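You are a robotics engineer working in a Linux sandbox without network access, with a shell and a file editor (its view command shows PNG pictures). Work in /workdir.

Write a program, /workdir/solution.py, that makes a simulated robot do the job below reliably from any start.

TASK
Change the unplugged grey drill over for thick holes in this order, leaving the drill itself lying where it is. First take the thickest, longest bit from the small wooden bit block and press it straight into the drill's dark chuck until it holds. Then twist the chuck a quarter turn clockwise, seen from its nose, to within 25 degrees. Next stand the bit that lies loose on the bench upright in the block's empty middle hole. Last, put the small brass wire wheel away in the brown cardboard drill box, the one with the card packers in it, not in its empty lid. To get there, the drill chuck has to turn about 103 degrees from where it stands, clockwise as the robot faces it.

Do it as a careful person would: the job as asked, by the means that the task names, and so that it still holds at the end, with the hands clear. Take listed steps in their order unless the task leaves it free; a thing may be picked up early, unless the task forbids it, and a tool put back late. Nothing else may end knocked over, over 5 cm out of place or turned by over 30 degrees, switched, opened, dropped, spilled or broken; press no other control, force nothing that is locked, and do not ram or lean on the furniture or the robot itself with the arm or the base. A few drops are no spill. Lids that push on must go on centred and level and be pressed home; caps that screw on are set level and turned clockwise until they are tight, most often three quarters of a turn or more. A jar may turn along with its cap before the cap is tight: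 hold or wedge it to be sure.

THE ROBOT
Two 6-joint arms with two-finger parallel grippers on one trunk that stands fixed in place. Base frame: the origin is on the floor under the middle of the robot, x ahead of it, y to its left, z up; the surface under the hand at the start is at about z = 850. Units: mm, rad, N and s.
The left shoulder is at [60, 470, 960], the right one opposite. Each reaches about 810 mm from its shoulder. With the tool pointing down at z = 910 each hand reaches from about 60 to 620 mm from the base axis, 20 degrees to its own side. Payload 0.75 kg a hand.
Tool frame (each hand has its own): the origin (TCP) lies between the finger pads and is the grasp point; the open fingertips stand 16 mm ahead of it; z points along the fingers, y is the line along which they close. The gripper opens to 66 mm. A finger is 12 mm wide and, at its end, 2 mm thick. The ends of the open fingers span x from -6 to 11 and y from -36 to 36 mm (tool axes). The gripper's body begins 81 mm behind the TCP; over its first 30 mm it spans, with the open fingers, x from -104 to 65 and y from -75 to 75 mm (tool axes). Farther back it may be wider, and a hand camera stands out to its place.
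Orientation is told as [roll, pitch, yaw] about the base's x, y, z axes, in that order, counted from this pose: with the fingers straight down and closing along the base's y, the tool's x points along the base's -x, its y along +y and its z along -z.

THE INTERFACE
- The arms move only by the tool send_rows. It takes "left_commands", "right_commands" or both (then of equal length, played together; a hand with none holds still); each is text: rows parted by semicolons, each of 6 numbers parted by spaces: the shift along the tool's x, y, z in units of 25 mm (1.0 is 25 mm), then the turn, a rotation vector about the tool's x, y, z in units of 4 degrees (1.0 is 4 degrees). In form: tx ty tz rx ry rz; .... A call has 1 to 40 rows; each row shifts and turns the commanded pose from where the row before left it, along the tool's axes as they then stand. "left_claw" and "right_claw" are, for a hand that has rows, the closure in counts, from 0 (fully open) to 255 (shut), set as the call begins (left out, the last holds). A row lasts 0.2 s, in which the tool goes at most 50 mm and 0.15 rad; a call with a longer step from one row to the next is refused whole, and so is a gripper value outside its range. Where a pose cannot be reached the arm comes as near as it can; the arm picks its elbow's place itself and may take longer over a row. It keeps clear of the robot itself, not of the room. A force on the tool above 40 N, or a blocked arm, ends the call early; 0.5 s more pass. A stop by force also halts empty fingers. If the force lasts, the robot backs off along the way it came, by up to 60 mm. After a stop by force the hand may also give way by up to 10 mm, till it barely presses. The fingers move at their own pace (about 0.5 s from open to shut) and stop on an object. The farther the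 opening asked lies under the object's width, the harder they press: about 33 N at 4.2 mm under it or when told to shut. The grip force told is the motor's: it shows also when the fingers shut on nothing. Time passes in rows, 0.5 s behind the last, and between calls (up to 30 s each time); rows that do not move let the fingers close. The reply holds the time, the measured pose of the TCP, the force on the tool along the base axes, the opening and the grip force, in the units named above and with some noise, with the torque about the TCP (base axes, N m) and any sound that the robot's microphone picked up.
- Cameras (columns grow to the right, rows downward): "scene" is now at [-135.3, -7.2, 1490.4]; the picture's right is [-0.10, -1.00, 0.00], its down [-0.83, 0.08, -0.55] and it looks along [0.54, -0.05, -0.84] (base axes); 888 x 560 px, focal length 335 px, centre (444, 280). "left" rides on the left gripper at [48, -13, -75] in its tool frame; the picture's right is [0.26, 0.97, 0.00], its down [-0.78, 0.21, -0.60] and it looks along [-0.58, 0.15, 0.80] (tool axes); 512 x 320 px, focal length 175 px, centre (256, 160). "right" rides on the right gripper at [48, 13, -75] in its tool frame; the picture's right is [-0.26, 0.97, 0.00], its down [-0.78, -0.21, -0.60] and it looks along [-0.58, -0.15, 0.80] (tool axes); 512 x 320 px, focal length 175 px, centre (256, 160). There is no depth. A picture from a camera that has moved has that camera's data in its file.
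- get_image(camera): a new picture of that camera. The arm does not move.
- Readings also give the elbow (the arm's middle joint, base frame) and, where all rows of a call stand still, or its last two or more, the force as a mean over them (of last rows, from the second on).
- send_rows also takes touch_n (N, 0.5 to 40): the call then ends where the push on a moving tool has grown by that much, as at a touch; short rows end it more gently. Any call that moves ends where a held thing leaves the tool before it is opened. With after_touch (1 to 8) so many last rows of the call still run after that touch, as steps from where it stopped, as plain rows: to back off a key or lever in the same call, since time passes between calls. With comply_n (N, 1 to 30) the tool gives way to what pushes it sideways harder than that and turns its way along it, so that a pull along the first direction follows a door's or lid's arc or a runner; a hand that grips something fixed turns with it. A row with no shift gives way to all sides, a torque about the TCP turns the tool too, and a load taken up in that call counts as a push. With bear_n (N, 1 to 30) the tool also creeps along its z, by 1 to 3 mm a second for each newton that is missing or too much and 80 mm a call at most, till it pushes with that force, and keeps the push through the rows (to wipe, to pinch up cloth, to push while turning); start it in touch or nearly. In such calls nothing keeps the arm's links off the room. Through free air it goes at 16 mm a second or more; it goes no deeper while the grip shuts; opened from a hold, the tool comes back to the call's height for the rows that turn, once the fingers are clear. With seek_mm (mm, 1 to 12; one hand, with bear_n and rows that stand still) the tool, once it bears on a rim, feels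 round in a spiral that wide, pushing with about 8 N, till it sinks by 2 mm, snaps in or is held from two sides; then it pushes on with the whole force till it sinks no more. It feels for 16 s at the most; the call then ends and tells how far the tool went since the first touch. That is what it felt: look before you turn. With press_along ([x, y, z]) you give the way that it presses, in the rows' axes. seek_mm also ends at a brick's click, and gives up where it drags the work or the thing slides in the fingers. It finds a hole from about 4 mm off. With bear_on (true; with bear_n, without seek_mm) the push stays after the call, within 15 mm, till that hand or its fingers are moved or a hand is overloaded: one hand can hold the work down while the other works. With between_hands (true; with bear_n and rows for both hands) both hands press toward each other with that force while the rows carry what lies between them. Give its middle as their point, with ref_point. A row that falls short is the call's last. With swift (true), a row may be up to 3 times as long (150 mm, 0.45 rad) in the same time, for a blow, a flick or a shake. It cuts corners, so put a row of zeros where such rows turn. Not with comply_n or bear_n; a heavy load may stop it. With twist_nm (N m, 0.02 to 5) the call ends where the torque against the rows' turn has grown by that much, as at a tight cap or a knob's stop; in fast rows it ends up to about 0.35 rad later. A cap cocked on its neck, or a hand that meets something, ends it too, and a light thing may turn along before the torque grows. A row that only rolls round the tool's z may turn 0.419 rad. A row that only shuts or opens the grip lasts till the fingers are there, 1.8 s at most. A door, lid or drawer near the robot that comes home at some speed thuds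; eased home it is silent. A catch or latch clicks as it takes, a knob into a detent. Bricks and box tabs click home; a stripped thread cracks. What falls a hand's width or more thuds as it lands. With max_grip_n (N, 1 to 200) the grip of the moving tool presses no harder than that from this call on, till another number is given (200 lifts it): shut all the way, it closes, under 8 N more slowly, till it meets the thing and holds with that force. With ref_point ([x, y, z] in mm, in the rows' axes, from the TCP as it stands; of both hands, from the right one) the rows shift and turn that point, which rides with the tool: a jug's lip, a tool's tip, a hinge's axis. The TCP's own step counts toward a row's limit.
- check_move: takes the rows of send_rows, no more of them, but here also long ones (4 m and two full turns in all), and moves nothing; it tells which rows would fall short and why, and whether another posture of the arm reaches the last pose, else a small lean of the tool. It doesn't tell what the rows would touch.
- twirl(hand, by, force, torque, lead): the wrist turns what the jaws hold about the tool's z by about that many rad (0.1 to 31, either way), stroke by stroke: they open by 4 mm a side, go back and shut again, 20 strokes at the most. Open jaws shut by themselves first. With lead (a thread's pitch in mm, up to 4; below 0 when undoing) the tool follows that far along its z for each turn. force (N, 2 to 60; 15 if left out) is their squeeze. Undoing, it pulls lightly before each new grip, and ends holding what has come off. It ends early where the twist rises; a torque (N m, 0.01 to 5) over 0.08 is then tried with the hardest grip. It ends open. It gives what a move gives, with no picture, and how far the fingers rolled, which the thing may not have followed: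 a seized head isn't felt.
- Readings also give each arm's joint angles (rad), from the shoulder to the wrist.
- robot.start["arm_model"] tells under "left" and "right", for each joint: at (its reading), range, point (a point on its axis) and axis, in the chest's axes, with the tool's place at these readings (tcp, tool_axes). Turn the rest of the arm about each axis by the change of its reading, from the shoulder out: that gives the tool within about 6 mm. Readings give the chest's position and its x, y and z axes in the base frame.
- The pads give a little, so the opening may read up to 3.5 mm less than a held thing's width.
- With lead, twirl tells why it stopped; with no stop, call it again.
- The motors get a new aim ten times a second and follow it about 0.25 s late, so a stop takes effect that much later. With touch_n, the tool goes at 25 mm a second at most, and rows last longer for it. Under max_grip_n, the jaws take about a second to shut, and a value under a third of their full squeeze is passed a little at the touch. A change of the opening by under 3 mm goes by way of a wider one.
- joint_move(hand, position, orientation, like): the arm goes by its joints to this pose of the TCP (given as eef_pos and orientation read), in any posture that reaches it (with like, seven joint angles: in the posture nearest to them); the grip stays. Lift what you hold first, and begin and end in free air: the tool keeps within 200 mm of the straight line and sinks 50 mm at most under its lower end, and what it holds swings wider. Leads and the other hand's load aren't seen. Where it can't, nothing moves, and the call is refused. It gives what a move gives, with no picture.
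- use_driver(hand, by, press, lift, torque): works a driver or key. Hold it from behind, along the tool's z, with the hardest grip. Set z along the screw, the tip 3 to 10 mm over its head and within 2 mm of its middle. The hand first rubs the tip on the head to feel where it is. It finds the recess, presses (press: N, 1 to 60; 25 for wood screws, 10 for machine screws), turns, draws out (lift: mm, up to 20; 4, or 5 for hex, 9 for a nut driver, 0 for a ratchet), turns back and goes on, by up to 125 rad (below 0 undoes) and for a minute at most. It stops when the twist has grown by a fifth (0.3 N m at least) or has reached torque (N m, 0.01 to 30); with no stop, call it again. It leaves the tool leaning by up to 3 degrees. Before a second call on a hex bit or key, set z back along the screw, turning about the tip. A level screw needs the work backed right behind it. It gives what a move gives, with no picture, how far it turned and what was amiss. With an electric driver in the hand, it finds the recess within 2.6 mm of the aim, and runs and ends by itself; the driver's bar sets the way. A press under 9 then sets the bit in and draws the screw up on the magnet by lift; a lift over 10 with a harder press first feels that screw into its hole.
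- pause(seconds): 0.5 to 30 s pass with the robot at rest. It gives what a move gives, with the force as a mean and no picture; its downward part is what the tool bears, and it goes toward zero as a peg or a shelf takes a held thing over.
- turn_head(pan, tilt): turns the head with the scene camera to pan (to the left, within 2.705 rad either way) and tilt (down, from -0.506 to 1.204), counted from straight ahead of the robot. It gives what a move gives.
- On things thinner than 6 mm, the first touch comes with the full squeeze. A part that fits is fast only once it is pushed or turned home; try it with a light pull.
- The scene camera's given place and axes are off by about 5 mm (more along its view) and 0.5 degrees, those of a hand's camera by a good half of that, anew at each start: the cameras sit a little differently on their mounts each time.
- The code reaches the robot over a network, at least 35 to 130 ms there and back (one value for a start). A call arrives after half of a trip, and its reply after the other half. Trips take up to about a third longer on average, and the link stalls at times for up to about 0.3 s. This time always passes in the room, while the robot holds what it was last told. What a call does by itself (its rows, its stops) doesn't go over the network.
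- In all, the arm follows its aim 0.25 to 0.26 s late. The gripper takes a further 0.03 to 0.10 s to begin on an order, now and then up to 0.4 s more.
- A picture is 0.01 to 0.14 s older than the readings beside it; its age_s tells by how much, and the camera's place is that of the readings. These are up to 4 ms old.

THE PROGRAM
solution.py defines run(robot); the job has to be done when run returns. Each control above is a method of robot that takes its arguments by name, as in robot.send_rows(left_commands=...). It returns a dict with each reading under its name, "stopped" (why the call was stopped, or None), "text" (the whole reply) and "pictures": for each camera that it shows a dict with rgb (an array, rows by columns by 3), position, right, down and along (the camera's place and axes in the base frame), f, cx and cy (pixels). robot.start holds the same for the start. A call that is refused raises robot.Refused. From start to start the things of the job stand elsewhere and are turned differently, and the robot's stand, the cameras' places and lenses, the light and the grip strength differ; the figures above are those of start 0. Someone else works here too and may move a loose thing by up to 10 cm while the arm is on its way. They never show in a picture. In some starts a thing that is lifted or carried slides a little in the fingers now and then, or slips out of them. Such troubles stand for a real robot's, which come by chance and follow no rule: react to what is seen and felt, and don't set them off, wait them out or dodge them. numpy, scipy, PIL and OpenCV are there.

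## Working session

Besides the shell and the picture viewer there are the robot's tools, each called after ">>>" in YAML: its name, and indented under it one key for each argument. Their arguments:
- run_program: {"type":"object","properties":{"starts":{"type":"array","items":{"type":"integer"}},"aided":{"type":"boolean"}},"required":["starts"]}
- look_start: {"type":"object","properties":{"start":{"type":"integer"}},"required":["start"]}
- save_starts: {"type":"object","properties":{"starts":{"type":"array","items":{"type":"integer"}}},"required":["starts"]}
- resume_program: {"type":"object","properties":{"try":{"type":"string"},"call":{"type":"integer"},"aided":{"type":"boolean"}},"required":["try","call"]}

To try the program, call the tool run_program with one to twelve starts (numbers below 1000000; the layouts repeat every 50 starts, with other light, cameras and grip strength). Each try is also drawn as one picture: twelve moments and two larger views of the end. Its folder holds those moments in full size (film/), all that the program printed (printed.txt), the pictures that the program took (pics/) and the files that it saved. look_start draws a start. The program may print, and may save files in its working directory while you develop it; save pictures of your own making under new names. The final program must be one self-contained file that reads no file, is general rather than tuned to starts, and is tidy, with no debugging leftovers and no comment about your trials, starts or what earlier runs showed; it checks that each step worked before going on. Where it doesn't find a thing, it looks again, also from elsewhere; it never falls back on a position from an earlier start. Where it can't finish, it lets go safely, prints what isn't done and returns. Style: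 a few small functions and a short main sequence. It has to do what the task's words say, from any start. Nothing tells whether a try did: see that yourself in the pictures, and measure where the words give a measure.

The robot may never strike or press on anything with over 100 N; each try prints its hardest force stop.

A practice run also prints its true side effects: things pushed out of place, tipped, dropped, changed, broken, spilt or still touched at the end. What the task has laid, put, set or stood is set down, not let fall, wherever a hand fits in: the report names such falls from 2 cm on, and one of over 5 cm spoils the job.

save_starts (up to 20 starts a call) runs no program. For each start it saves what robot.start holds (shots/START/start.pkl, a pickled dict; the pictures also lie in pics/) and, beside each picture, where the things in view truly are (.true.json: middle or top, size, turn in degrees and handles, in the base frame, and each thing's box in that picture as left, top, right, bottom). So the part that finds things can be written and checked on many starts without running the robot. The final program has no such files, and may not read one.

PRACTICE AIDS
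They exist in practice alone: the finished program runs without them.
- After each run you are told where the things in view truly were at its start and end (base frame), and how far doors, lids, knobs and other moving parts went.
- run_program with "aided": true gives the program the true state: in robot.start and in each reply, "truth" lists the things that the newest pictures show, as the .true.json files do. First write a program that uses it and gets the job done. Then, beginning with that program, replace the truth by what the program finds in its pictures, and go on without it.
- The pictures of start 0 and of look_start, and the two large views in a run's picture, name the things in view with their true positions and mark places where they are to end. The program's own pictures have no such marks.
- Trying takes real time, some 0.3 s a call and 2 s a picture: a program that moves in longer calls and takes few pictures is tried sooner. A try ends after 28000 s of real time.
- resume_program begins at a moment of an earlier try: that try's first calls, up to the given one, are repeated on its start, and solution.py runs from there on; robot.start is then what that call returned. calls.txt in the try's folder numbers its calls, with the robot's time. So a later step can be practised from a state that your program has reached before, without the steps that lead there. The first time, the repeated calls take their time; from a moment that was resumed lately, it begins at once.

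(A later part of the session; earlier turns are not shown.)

View /workdir/view/m0.png

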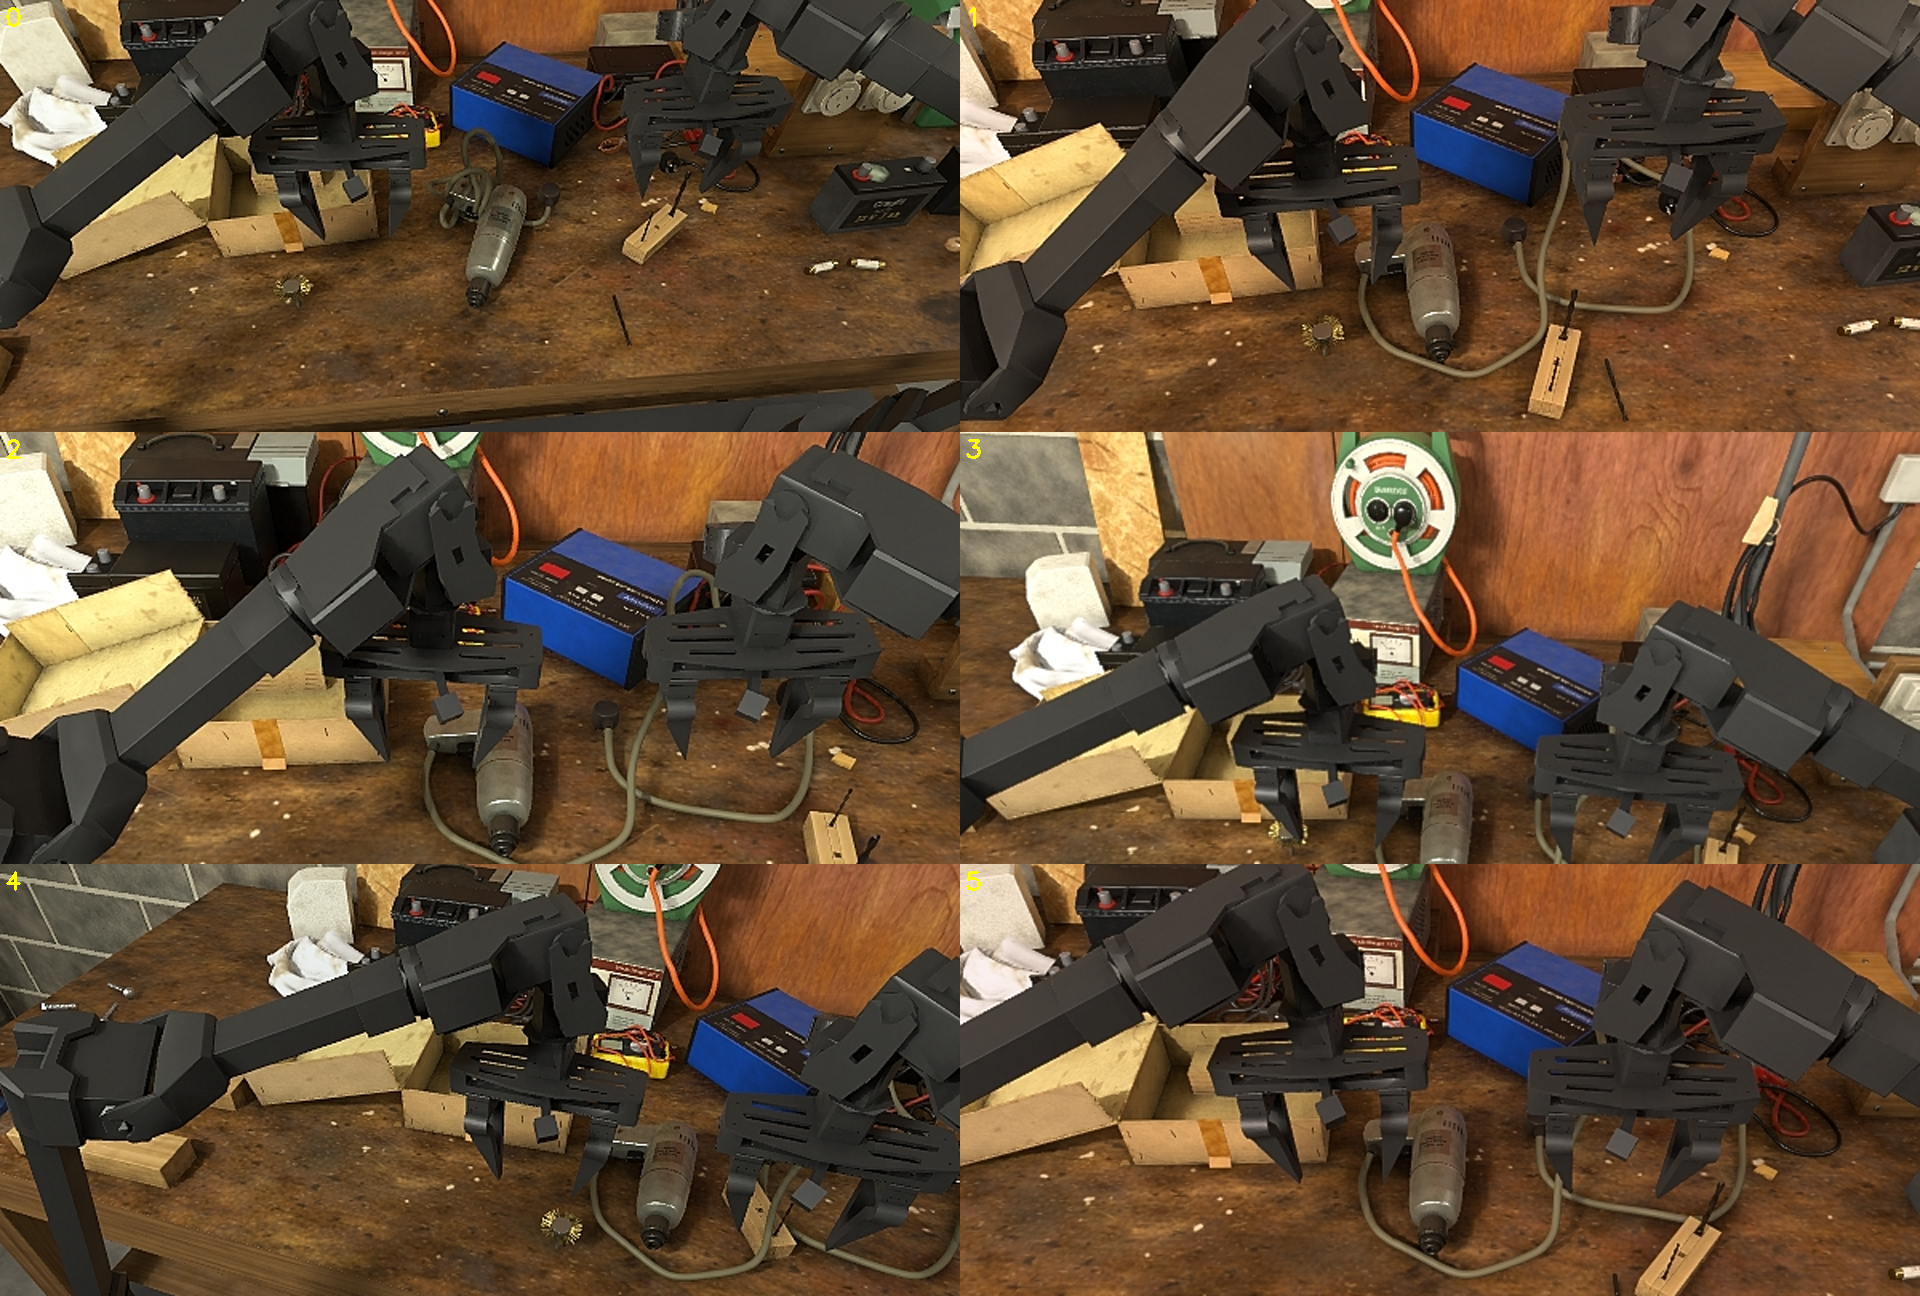

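View /workdir/view/m1.png

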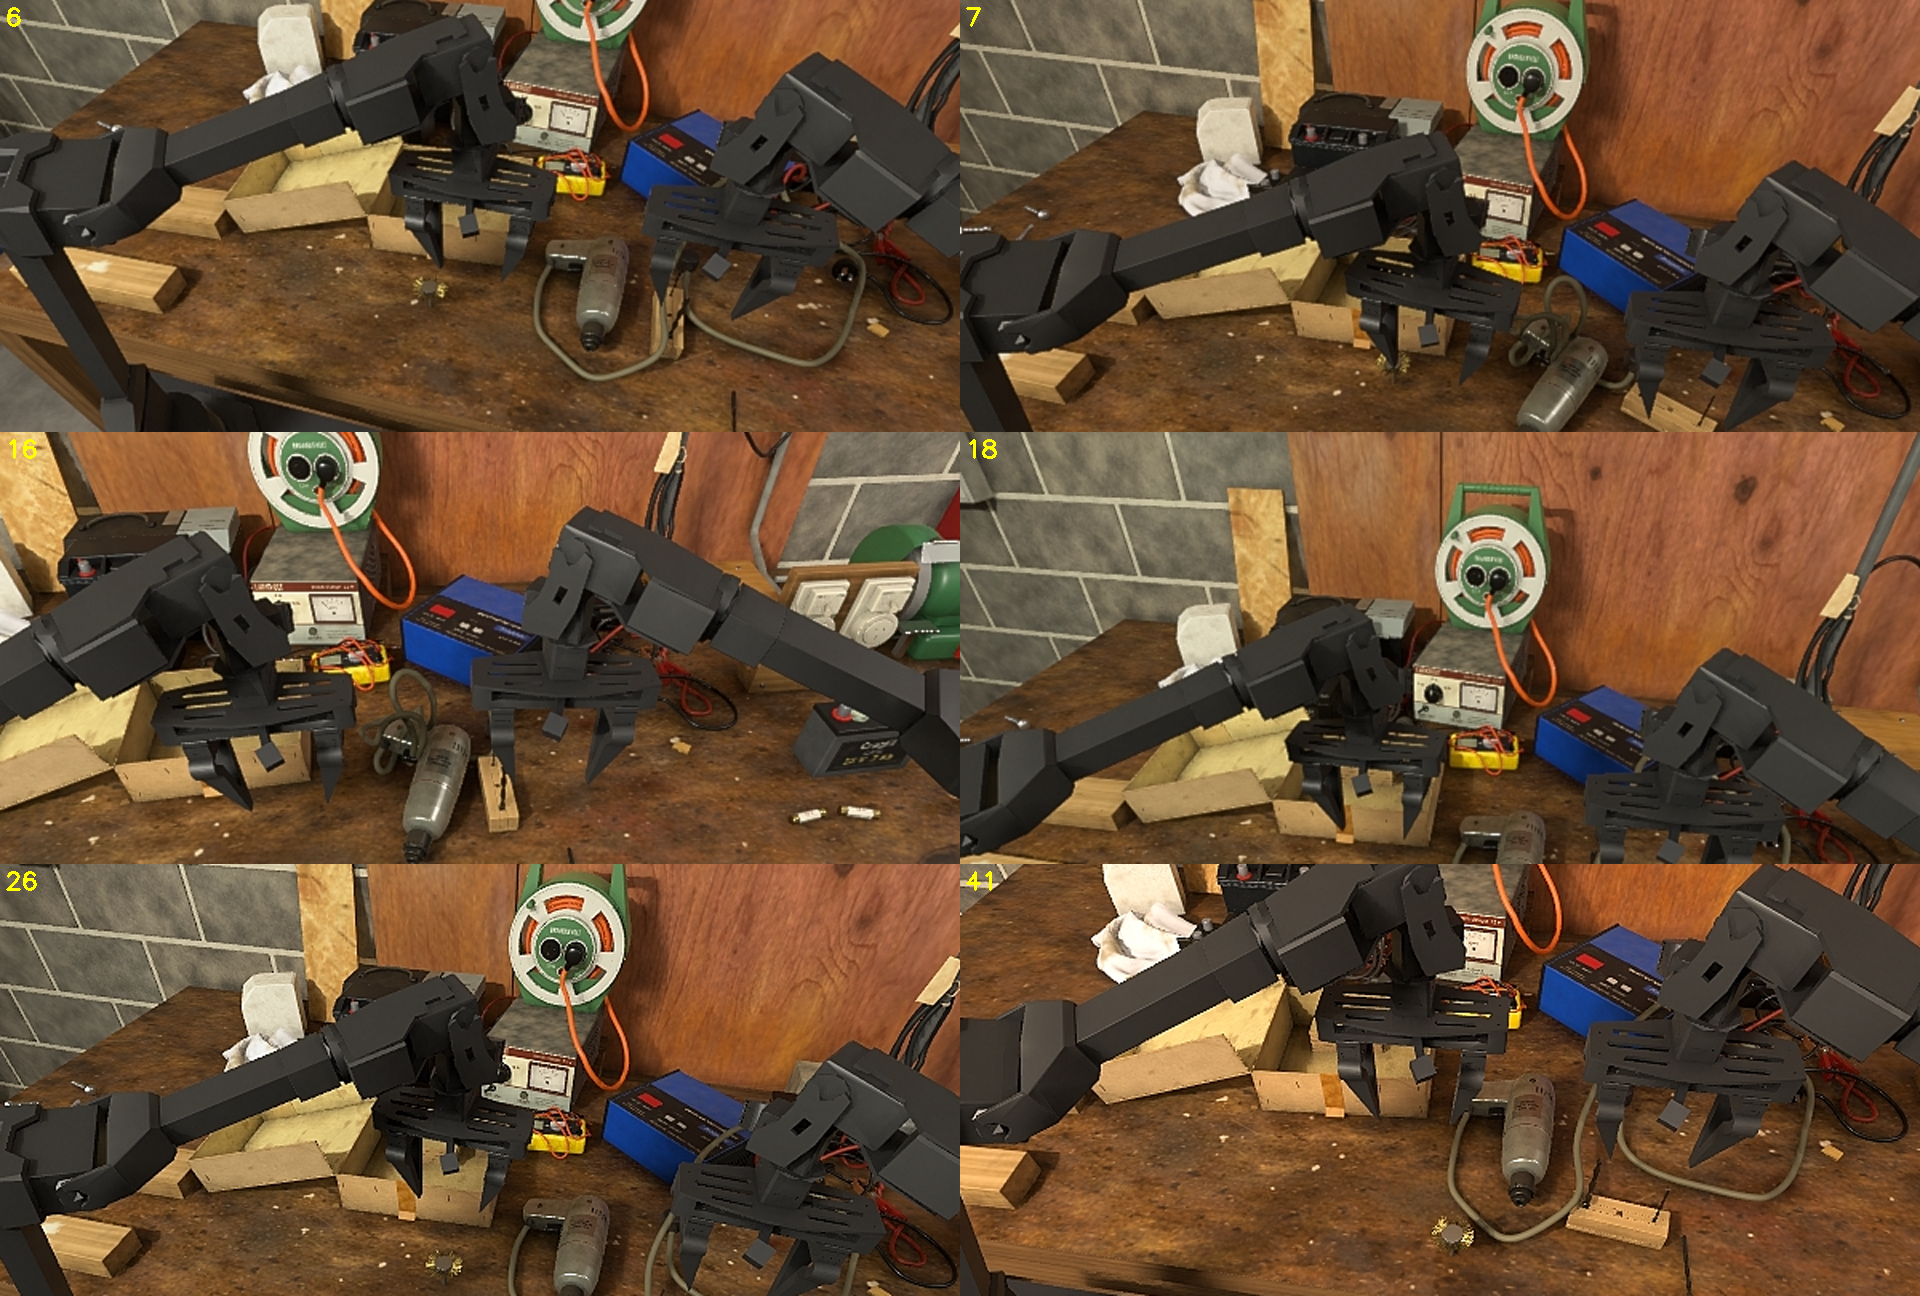

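```bash
cd /workdir; cat > solution.py <<'E'
import numpy as np, pickle, time, os
from scipy.spatial.transform import Rotation as Rot
R0=np.diag([-1.,1,-1])
def ori(rpy): return Rot.from_euler('xyz',rpy).as_matrix()@R0
def rpy(R): return Rot.from_matrix(R@R0.T).as_euler('xyz')
LOG=[]
def rows(p0,Ra,p1,Rb,step=30,ang=0.12):
    rv=Rot.from_matrix(Ra.T@Rb).as_rotvec()
    n=max(1,int(np.ceil(max(np.linalg.norm(p1-p0)/step,np.linalg.norm(rv)/ang))))
    out=[];R=Ra
    for i in range(n):
        t=R.T@(p1-p0)/n/25
        out.append(' '.join('%.5f'%x for x in [*t,*np.degrees(rv/n)/4]))
        R=R@Rot.from_rotvec(rv/n).as_matrix()
    return out
def run(robot):
    print(os.getcwd(), [m for m in dir(robot) if not m.startswith('_')])
    cmd={h:(np.array(robot.start[h+'_eef_pos']),ori(robot.start[h+'_orientation'])) for h in ('left','right')}
    def go(h,p,e,claw=None,**k):
        p=np.array(p,float);R=ori(np.radians(e))
        rr=rows(*cmd[h],p,R)+['0 0 0 0 0 0']*2
        a={h+'_commands':';'.join(rr)}
        if claw is not None:a[h+'_claw']=claw
        t=time.time()
        r=robot.send_rows(**a,**k);cmd[h]=(p,R)
        print('go',h,p,e,'->',r[h+'_eef_pos'],np.degrees(r[h+'_orientation']).round(1),r[h+'_force'],r['stopped'],list(r.get('pictures',{})),r['time'],round(time.time()-t,1))
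        LOG.append(r);return r
    def pic(c):
        r=robot.get_image(camera=c);LOG.append(r);return r
    r=go('left',[330,200,1000],[0,0,0]);print(r['text']);print(r.keys())
    r=pic('left');print(r['text']);print(r.keys())
    go('left',[390,70,960],[0,0,0]);pic('left')
    go('left',[340,70,920],[0,-30,0]);pic('left')
    go('left',[450,200,1080],[0,0,0]);pic('left')
    go('left',[580,210,1030],[0,15,0]);pic('left')
    go('left',[300,350,1080],[0,0,0])
    go('right',[300,-300,1030],[0,0,0]);pic('right')
    go('right',[350,-200,1010],[0,20,0]);pic('right')
    go('right',[330,-70,1010],[0,0,0]);pic('right')
    go('right',[380,-70,940],[0,0,0]);pic('right')
    go('right',[400,-70,950],[0,25,0]);pic('right')
    go('right',[290,-70,920],[0,-30,0]);pic('right')
    go('right',[300,-70,890],[0,-45,0]);pic('right');pic('scene')
    go('right',[335,-70,890],[0,-45,0]);pic('right')
    go('right',[290,-70,890],[0,-45,0],claw=255);pic('right')
    go('right',[250,-70,1010],[0,0,0],claw=0)
    go('right',[310,-300,1010],[0,0,0])
    go('right',[310,-290,900],[0,0,0]);pic('right')
    r=robot.joint_move(hand='right',position=[250,-450,1100],orientation=[0,0,0]);print(r['text'])
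    pic('scene')
    r=robot.check_move(right_commands='0 0 -30 0 0 0');print(r['text'],r.keys())
    pickle.dump(LOG,open('log.pkl','wb'))
E
```

```text
(no output)
```

>>> run_program:
  starts: [1]
  aided: true

```text
start 1: the program ran to its end; ended at 39 s after 37 calls; force stops 0; side effects: none; picture: runs/004_start1/film.png
truly, at the start (base frame, mm): drill chuck nose middle [367.0, -70.0, 883.0], turned 90.0 degrees; drill chuck middle [387.0, -71.0, 883.0], turned to 1.0 degrees (shut 0.0, open 360.0); medium drill bit middle [316.0, -280.0, 853.0], turned -90.0 degrees; bit block slot top [343.0, -209.0, 857.0], turned -23.0 degrees; wire wheel middle [403.0, 71.0, 874.0], turned -71.0 degrees; cardboard drill box top [619.0, 210.0, 853.0], turned -85.0 degrees; thin drill bit middle [304.0, -193.0, 899.0], turned -23.0 degrees; thick drill bit middle [382.0, -225.0, 911.0], turned -23.0 degrees; drill bit block middle [343.0, -209.0, 865.0], turned -23.0 degrees; electric drill middle [494.0, -37.0, 877.0], turned 0.0 degrees; drill trigger middle [525.0, -24.0, 874.0], slid to -0.0 (shut 0.0, open 7.0); grey drill cord middle [541.0, -265.0, 896.0]; drill plug middle [584.0, -200.0, 871.0], turned -90.0 degrees; cardboard drill box middle [619.0, 210.0, 887.0], turned -85.0 degrees
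truly, at the end (base frame, mm): drill chuck nose middle [367.0, -70.0, 883.0], turned 90.0 degrees; drill chuck middle [387.0, -71.0, 883.0], turned to 1.0 degrees (shut 0.0, open 360.0); medium drill bit middle [316.0, -280.0, 853.0], turned -90.0 degrees; bit block slot top [343.0, -209.0, 857.0], turned -23.0 degrees; wire wheel middle [403.0, 71.0, 874.0], turned -71.0 degrees; cardboard drill box top [619.0, 210.0, 853.0], turned -85.0 degrees; thick drill bit middle [382.0, -225.0, 911.0], turned -23.0 degrees; cartridge fuse middle [384.0, -620.0, 857.0], turned -80.0 degrees; thin drill bit middle [304.0, -193.0, 899.0], turned -23.0 degrees; drill bit block middle [343.0, -209.0, 865.0], turned -23.0 degrees; cartridge fuse middle [384.0, -695.0, 857.0], turned -105.0 degrees; card scrap middle [505.0, 339.0, 851.0], turned -70.0 degrees; wood chip middle [543.0, -495.0, 852.0], turned -120.0 degrees; grey drill cord middle [541.0, -265.0, 896.0]; gate battery middle [495.0, -740.0, 897.0], turned -87.0 degrees; timber batten middle [300.0, 720.0, 870.0], turned -88.0 degrees
truly, parts that move: drill chuck turns from 0 (shut) to 360 (open) degrees: 1 at the start, 1 to 1 on the way, 1 at the end; drill trigger slides from 0 (shut) to 7 (open) mm: -0 at the start, -0 to -0 on the way, -0 at the end; blue charger black clamp lever turns from 0 (shut) to 28 (open) degrees: -0 at the start, -0 to -0 on the way, -0 at the end
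 1.2
go left [ 300.  350. 1080.] [0, 0, 0] -> [208.8, 342.8, 1065.3] [ -1. -10.   0.] [7.6, -6.1, 5.6] None [] 13.7 3.0
go right [ 300. -300. 1030.] [0, 0, 0] -> [303.0, -299.1, 1027.6] [-0.3  0.9 -0.1] [9.7, 9.1, 3.3] None [] 15.6 2.4
go right [ 350. -200. 1010.] [0, 20, 0] -> [351.4, -202.6, 1012.5] [ 0.3 19.9  0. ] [-14.4, -11.4, -5.9] None [] 17.4 2.7
go right [ 330.  -70. 1010.] [0, 0, 0] -> [329.3, -73.9, 1010.3] [-0.3  0.2  0.1] [-9.0, -14.6, -4.7] None [] 19.4 2.1
go right [380. -70. 940.] [0, 0, 0] -> [377.4, -70.3, 943.8] [ 0.1 -0.1  0.1] [-2.9, -3.2, 3.4] None [] 21.0 2.2
go right [400. -70. 950.] [0, 25, 0] -> [397.2, -70.8, 935.5] [-1.6 25.8 -0.7] [5.6, 4.3, -1.9] None [] 22.9 2.5
go right [290. -70. 920.] [0, -30, 0] -> [290.7, -75.6, 904.4] [ -2.8 -29.3   1. ] [1.7, 1.1, -6.9] None [] 25.6 4.0
go right [300. -70. 890.] [0, -45, 0] -> [303.1, -70.1, 896.0] [  0.6 -45.1  -0.6] [0.5, 3.0, 5.4] None [] 27.2 1.4
go right [335. -70. 890.] [0, -45, 0] -> [334.5, -72.4, 892.6] [ -0.2 -44.9  -0.1] [-5.9, -12.4, 2.8] None [] 28.7 1.6
go right [290. -70. 890.] [0, -45, 0] -> [293.4, -71.2, 882.8] [ -1.3 -45.    1.1] [3.9, 12.3, -4.2] None [] 30.1 1.8
go right [ 250.  -70. 1010.] [0, 0, 0] -> [248.4, -70.4, 1001.8] [-1.  -0.3  0.1] [-3.6, -6.7, -6.5] None [] 32.5 3.4
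go right [ 310. -300. 1010.] [0, 0, 0] -> [311.1, -296.3, 1006.1] [-0.5  0.6  0.1] [11.4, 8.9, 4.0] None [] 35.0 3.5
go right [ 310. -290.  900.] [0, 0, 0] -> [312.3, -290.3, 904.8] [ 0.4 -0.7  0.1] [1.9, -0.4, 6.6] None [] 36.8 2.5
time: 38.4
left_eef_pos: [207.0, 344.4, 1063.7]
left_orientation: [-0.012, -0.172, -0.002]
left_force: [3.6, -2.1, 0.6]
left_ft_torque: [-0.07, 0.0, -0.05]
left_width: 65.9
left_grip_force: 0.0
left_joint angles: [0.829, -0.642, 0.0, 2.131, -0.117, 1.527, 0.824]
left_elbow: [-30.9, 566.5, 1237.1]
right_eef_pos: [251.5, -448.8, 1092.5]
right_orientation: [-0.003, 0.023, 0.0]
right_force: [0.5, 2.1, -7.0]
right_ft_torque: [0.11, -0.3, 0.0]
right_width: 65.9
right_grip_force: 0.0
right_joint angles: [0.112, -0.527, 0.0, 1.955, -0.002, 1.738, 0.11]
right_elbow: [-38.3, -480.6, 1251.2]
chest position: [0.1, -0.0, 960.0]
chest axes: [[1.0, -0.0001, 0.0], [0.0001, 1.0, 0.0], [0.0, 0.0, 1.0]]
head pan, tilt: [-0.084, 0.888]
right hand would fall short: row 1 (row 1: joint 5 at its end (1 is at the shoulder); short by 612.0 mm and 0.0 rad; no clear posture reaches the last pose from here) dict_keys(['stopped', 'text', 'right hand would fall short', 'truth', 'pictures'])
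```

```bash
cd /workdir; ls runs/004_start1 runs/004_start1/*/; head -c 4500 runs/004_start1/printed.txt; head -20 runs/004_start1/calls.txt | cut -c1-200
```

```text
runs/004_start1:
calls.txt
film
film.png
log.pkl
pics
printed.txt
solution.py

runs/004_start1/film/:
00_0s.png
01_7s.png
02_14s.png
03_14s.png
04_19s.png
05_26s.png
06_27s.png
07_32s.png
08_38s.png
09_38s.png
10_39s.png
11_39s.png

runs/004_start1/pics/:
000_left.json
000_left.png
000_right.json
000_right.png
000_scene.json
000_scene.png
002_left.json
002_left.png
004_left.json
004_left.png
007_left.json
007_left.png
009_left.json
009_left.png
011_left.json
011_left.png
015_right.json
015_right.png
017_right.json
017_right.png
020_right.json
020_right.png
022_right.json
022_right.png
024_right.json
024_right.png
027_right.json
027_right.png
029_right.json
029_right.png
030_scene.json
030_scene.png
032_right.json
032_right.png
034_right.json
034_right.png
039_right.json
039_right.png
042_scene.json
042_scene.png
/workdir/runs/004_start1 ['Refused', 'start']
go left [ 330.  200. 1000.] [0, 0, 0] -> [331.2, 199.1, 996.8] [0.5 0.8 0.1] [11.0, -12.2, 3.9] None [] 2.4 3.6
time: 2.4
left_eef_pos: [331.2, 199.1, 996.8]
left_orientation: [0.008, 0.014, 0.002]
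left_force: [11.0, -12.2, 3.9]
left_mean force: [11.75, -12.8, 3.49]
left_ft_torque: [0.38, 0.19, 0.02]
left_width: 65.9
left_grip_force: 0.1
left_joint angles: [0.782, 0.108, 0.0, 1.648, 0.005, 1.401, 0.782]
left_elbow: [127.6, 404.3, 1250.4]
right_eef_pos: [273.7, -224.9, 1153.6]
right_orientation: [-0.003, 0.005, 0.002]
right_force: [-1.1, -2.2, -3.4]
right_mean force: [-1.53, -2.82, -3.67]
right_ft_torque: [0.32, -0.21, 0.04]
right_width: 65.9
right_grip_force: 0.1
right_joint angles: [0.852, -0.063, 0.0, 1.328, 0.002, 1.883, 0.85]
right_elbow: [85.4, -441.1, 1264.3]
left joints allow a turn about the tool's z of: [3.84, -2.269]
chest position: [0.1, -0.0, 960.0]
chest axes: [[1.0, 0.0, 0.0], [0.0, 1.0, 0.0], [0.0, 0.0, 1.0]]
head pan, tilt: [-0.084, 0.888]
dict_keys(['stopped', 'text', 'time', 'left_eef_pos', 'left_orientation', 'left_force', 'left_mean force', 'left_ft_torque', 'left_width', 'left_grip_force', 'left_joint angles', 'left_elbow', 'right_eef_pos', 'right_orientation', 'right_force', 'right_mean force', 'right_ft_torque', 'right_width', 'right_grip_force', 'right_joint angles', 'right_elbow', "left joints allow a turn about the tool's z of", 'chest position', 'chest axes', 'head pan, tilt', 'truth', 'pictures'])
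taken
dict_keys(['stopped', 'text', 'taken', 'truth', 'pictures'])
go left [390.  70. 960.] [0, 0, 0] -> [390.4, 72.4, 963.2] [-0.3  0.1  0.1] [-15.2, 18.4, -6.4] None [] 4.5 2.8
go left [340.  70. 920.] [0, -30, 0] -> [340.2, 71.3, 910.3] [  1.1 -29.4  -0.3] [8.2, -17.0, -1.7] None [] 6.5 1.9
go left [ 450.  200. 1080.] [0, 0, 0] -> [449.5, 200.9, 1083.8] [-0.7  0.  -0.1] [-20.5, 12.9, -13.3] None [] 9.1 2.9
go left [ 580.  210. 1030.] [0, 15, 0] -> [492.4, 203.1, 1068.0] [-0.4  4.9 -0.1] [-11.9, 5.0, -3.1] None [] 10.3 1.2
go left [ 300.  350. 1080.] [0, 0, 0] -> [208.8, 342.8, 1065.3] [ -1. -10.   0.] [7.6, -6.1, 5.6] None [] 13.7 3.0
go right [ 300. -300. 1030.] [0, 0, 0] -> [303.0, -299.1, 1027.6] [-0.3  0.9 -0.1] [9.7, 9.1, 3.3] None [] 15.6 2.4
go right [ 350. -200. 1010.] [0, 20, 0] -> [351.4, -202.6, 1012.5] [ 0.3 19.9  0. ] [-14.4, -11.4, -5.9] None [] 17.4 2.7
go right [ 330.  -70. 1010.] [0, 0, 0] -> [329.3, -73.9, 1010.3] [-0.3  0.2  0.1] [-9.0, -14.6, -4.7] None [] 19.4 2.1
go right [380. -70. 940.] [0, 0, 0] -> [377.4, -70.3, 943.8] [ 0.1 -0.1  0.1] [-2.9, -3.2, 3.4] None [] 21.0 2.2
go right [400. -70. 950.] [0, 25, 0] -> [397.2, -70.8, 935.5] [-1.6 25.8 -0.7] [5.6, 4.3, -1.9] None [] 22.9 2.5
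go right [290. -70. 920.] [0, -30, 0] -> [290.7, -75.6, 904.4] [ -2.8 -29.3   1. ] [1.7, 1.1, -6.9] None [] 25.6 4.0
go right [300. -70. 890.] [0, -45, 0] -> [303.1, -70.1, 896.0] [  0.6 -45.1  -0.6] [0.5, 3.0, 5.4] None [] 27.2 1.4
go right [335. -70. 890.] [0, -45, 0] -> [334.5, -72.4, 892.6] [ -0.2 -44.9  -0.1] [-5.9, -12.4, 2.8] None [] 28.7 1.6
go right [290. -70. 890.] [0, -45, 0] -> [293.4, -71.2, 882.8] [ -1.3 -45.    1.1] [3.9, 12.3, -4.2] None [] 30.1 1.8
go right [ 250.  -70. 1010.] [0, 0, 0] -> [248.4, -70.4, 1001.8] [-1.  -0.3  0.1] [-3.6, -6.7, -6.5] None [] 32.5 3.4
go right [ 310. -300. 1010.] [0, 0, 0] -> [311.1, -296.3, 1006.1] [-0.5  0.6  0.1] [11.4, 8.9, 4.0] None [] 35.0 3.5
go right [ 310. -290.  900.] [0, 0, 0] -> [312.3, -290.3, 904.8] [ 0.4 -0.7  0.1] [1.9, -0.4, 6.6] None [] 36.8 2.5
time: 38.4
left_eef_pos: [207.0, 344.4, 1063.7]
left_orientation: [-0.012, -0.172, -0.002]
left_force: [3.6, -2.1, 0.6]
left_ft_torque: [-0.07, 0.0, -0.05]
left_width: 65.9
left_grip_force: 0.0
left_joint angles: [0.829, -0.642, 0.0, 2.131, -0.117, 1.527, 0.824]
left_elbow: [-30.9, 566.5, 1237.1]
right_eef_pos: [251.5, -448.8, 1092.5]
right_orientation: [-0.003, 0.023, 0.0]
right_force: [0.5, 2.1, -7.0]
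right_ft_torque: [0.11, -0.3, 0.0]
right_width: 65.9
right_grip_force: 0.0
right_joint angles: [0.112, -0.527, 0.0, 1.955, -0.002, 1.738, 0.11]
right_elbow: [-38.3, -480.6, 1251.2]
chest position: [0.1, -0.0, 960.0]
chest axes: [[1.0, -0.0001, 0.0], [0.0001, 1.0, 0.0], [0.0, 0.0, 1.0]]
head pan, tilt: [-0.084, 0.888]
right hand would fall short: row 1 (row 1: joint 5 at its end (1 is at the shoulder); short by 612.0 mm and 0.0 rad; no clear posture reaches the last pose from here) dict_keys(['stopped', 'text', 'right hand would fall short', '1 2.4 s send_rows
2 2.5 s get_image
3 4.5 s send_rows
4 4.6 s get_image
5 6.5 s send_rows
6 6.6 s get_image
7 9.1 s send_rows
8 9.2 s get_image
9 10.3 s send_rows
10 10.3 s get_image
11 13.7 s send_rows
12 15.6 s send_rows
13 15.7 s get_image
14 17.4 s send_rows
15 17.5 s get_image
16 19.4 s send_rows
17 19.5 s get_image
18 21.0 s send_rows
19 21.1 s get_image
20 22.9 s send_rows
```

View /workdir/runs/004_start1/film.png

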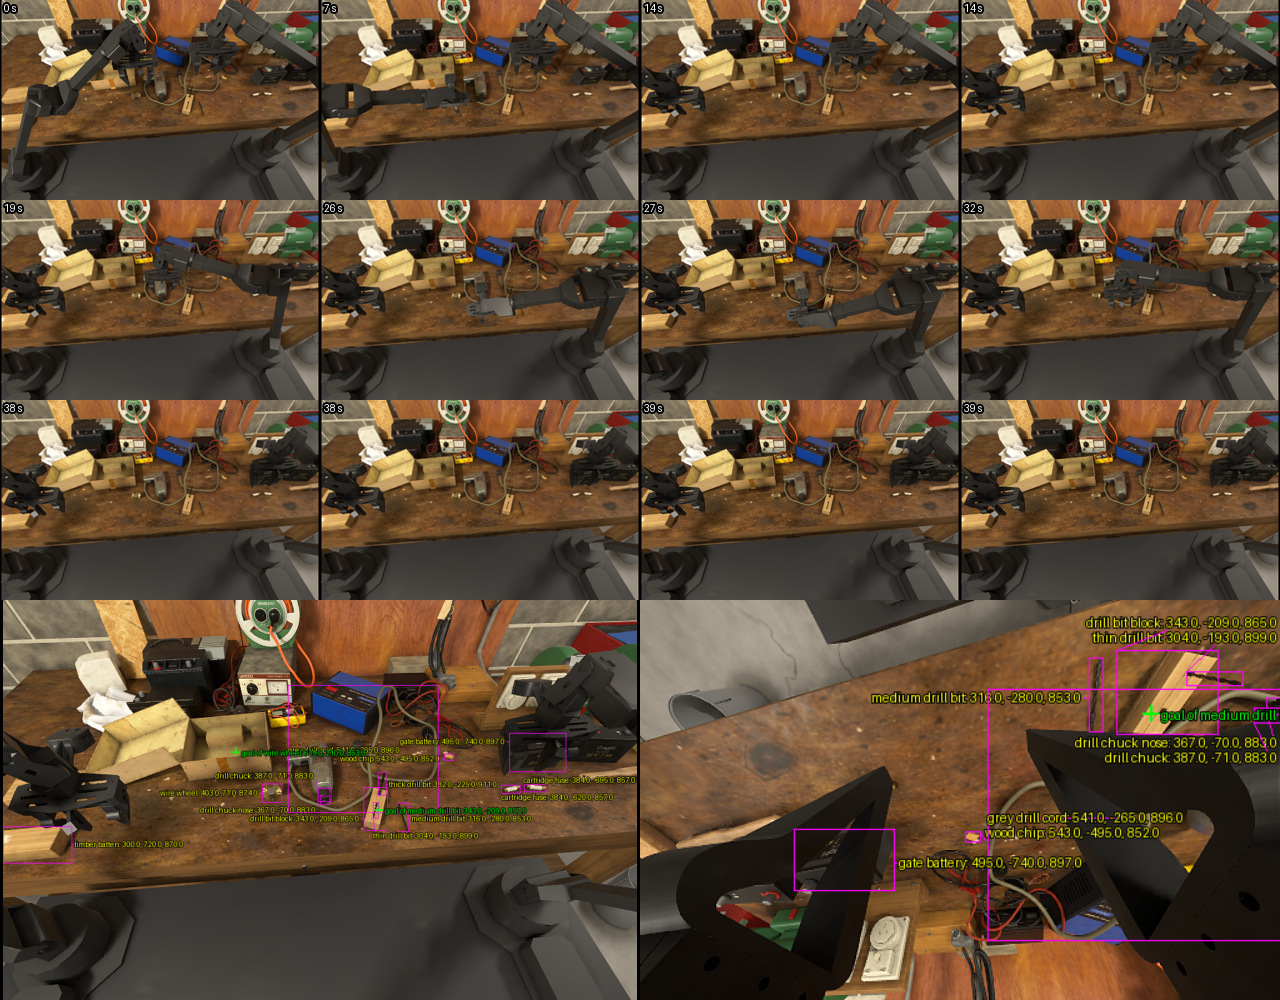

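```bash
cd /workdir; cat > tools/grid.py <<'E'
import sys,cv2,numpy as np,os
out=sys.argv[1]; cols=int(sys.argv[2]); sc=float(sys.argv[3]); fs=sys.argv[4:]
ims=[]
for f in fs:
    im=cv2.imread(f)
    im=cv2.resize(im,(int(512*sc),int(320*sc)),interpolation=cv2.INTER_CUBIC)
    cv2.putText(im,os.path.basename(f)[:-4],(5,20),0,0.6,(0,255,255),1)
    ims.append(im)
while len(ims)%cols: ims.append(ims[0]*0)
cv2.imwrite(out,np.vstack([np.hstack(ims[i:i+cols]) for i in range(0,len(ims),cols)]))
E
P=runs/004_start1/pics; python3 tools/grid.py view/a.png 3 1.25 $P/00[2479]_left.png $P/011_left.png $P/0[123]*_right.png
```

```text
(no output)
```

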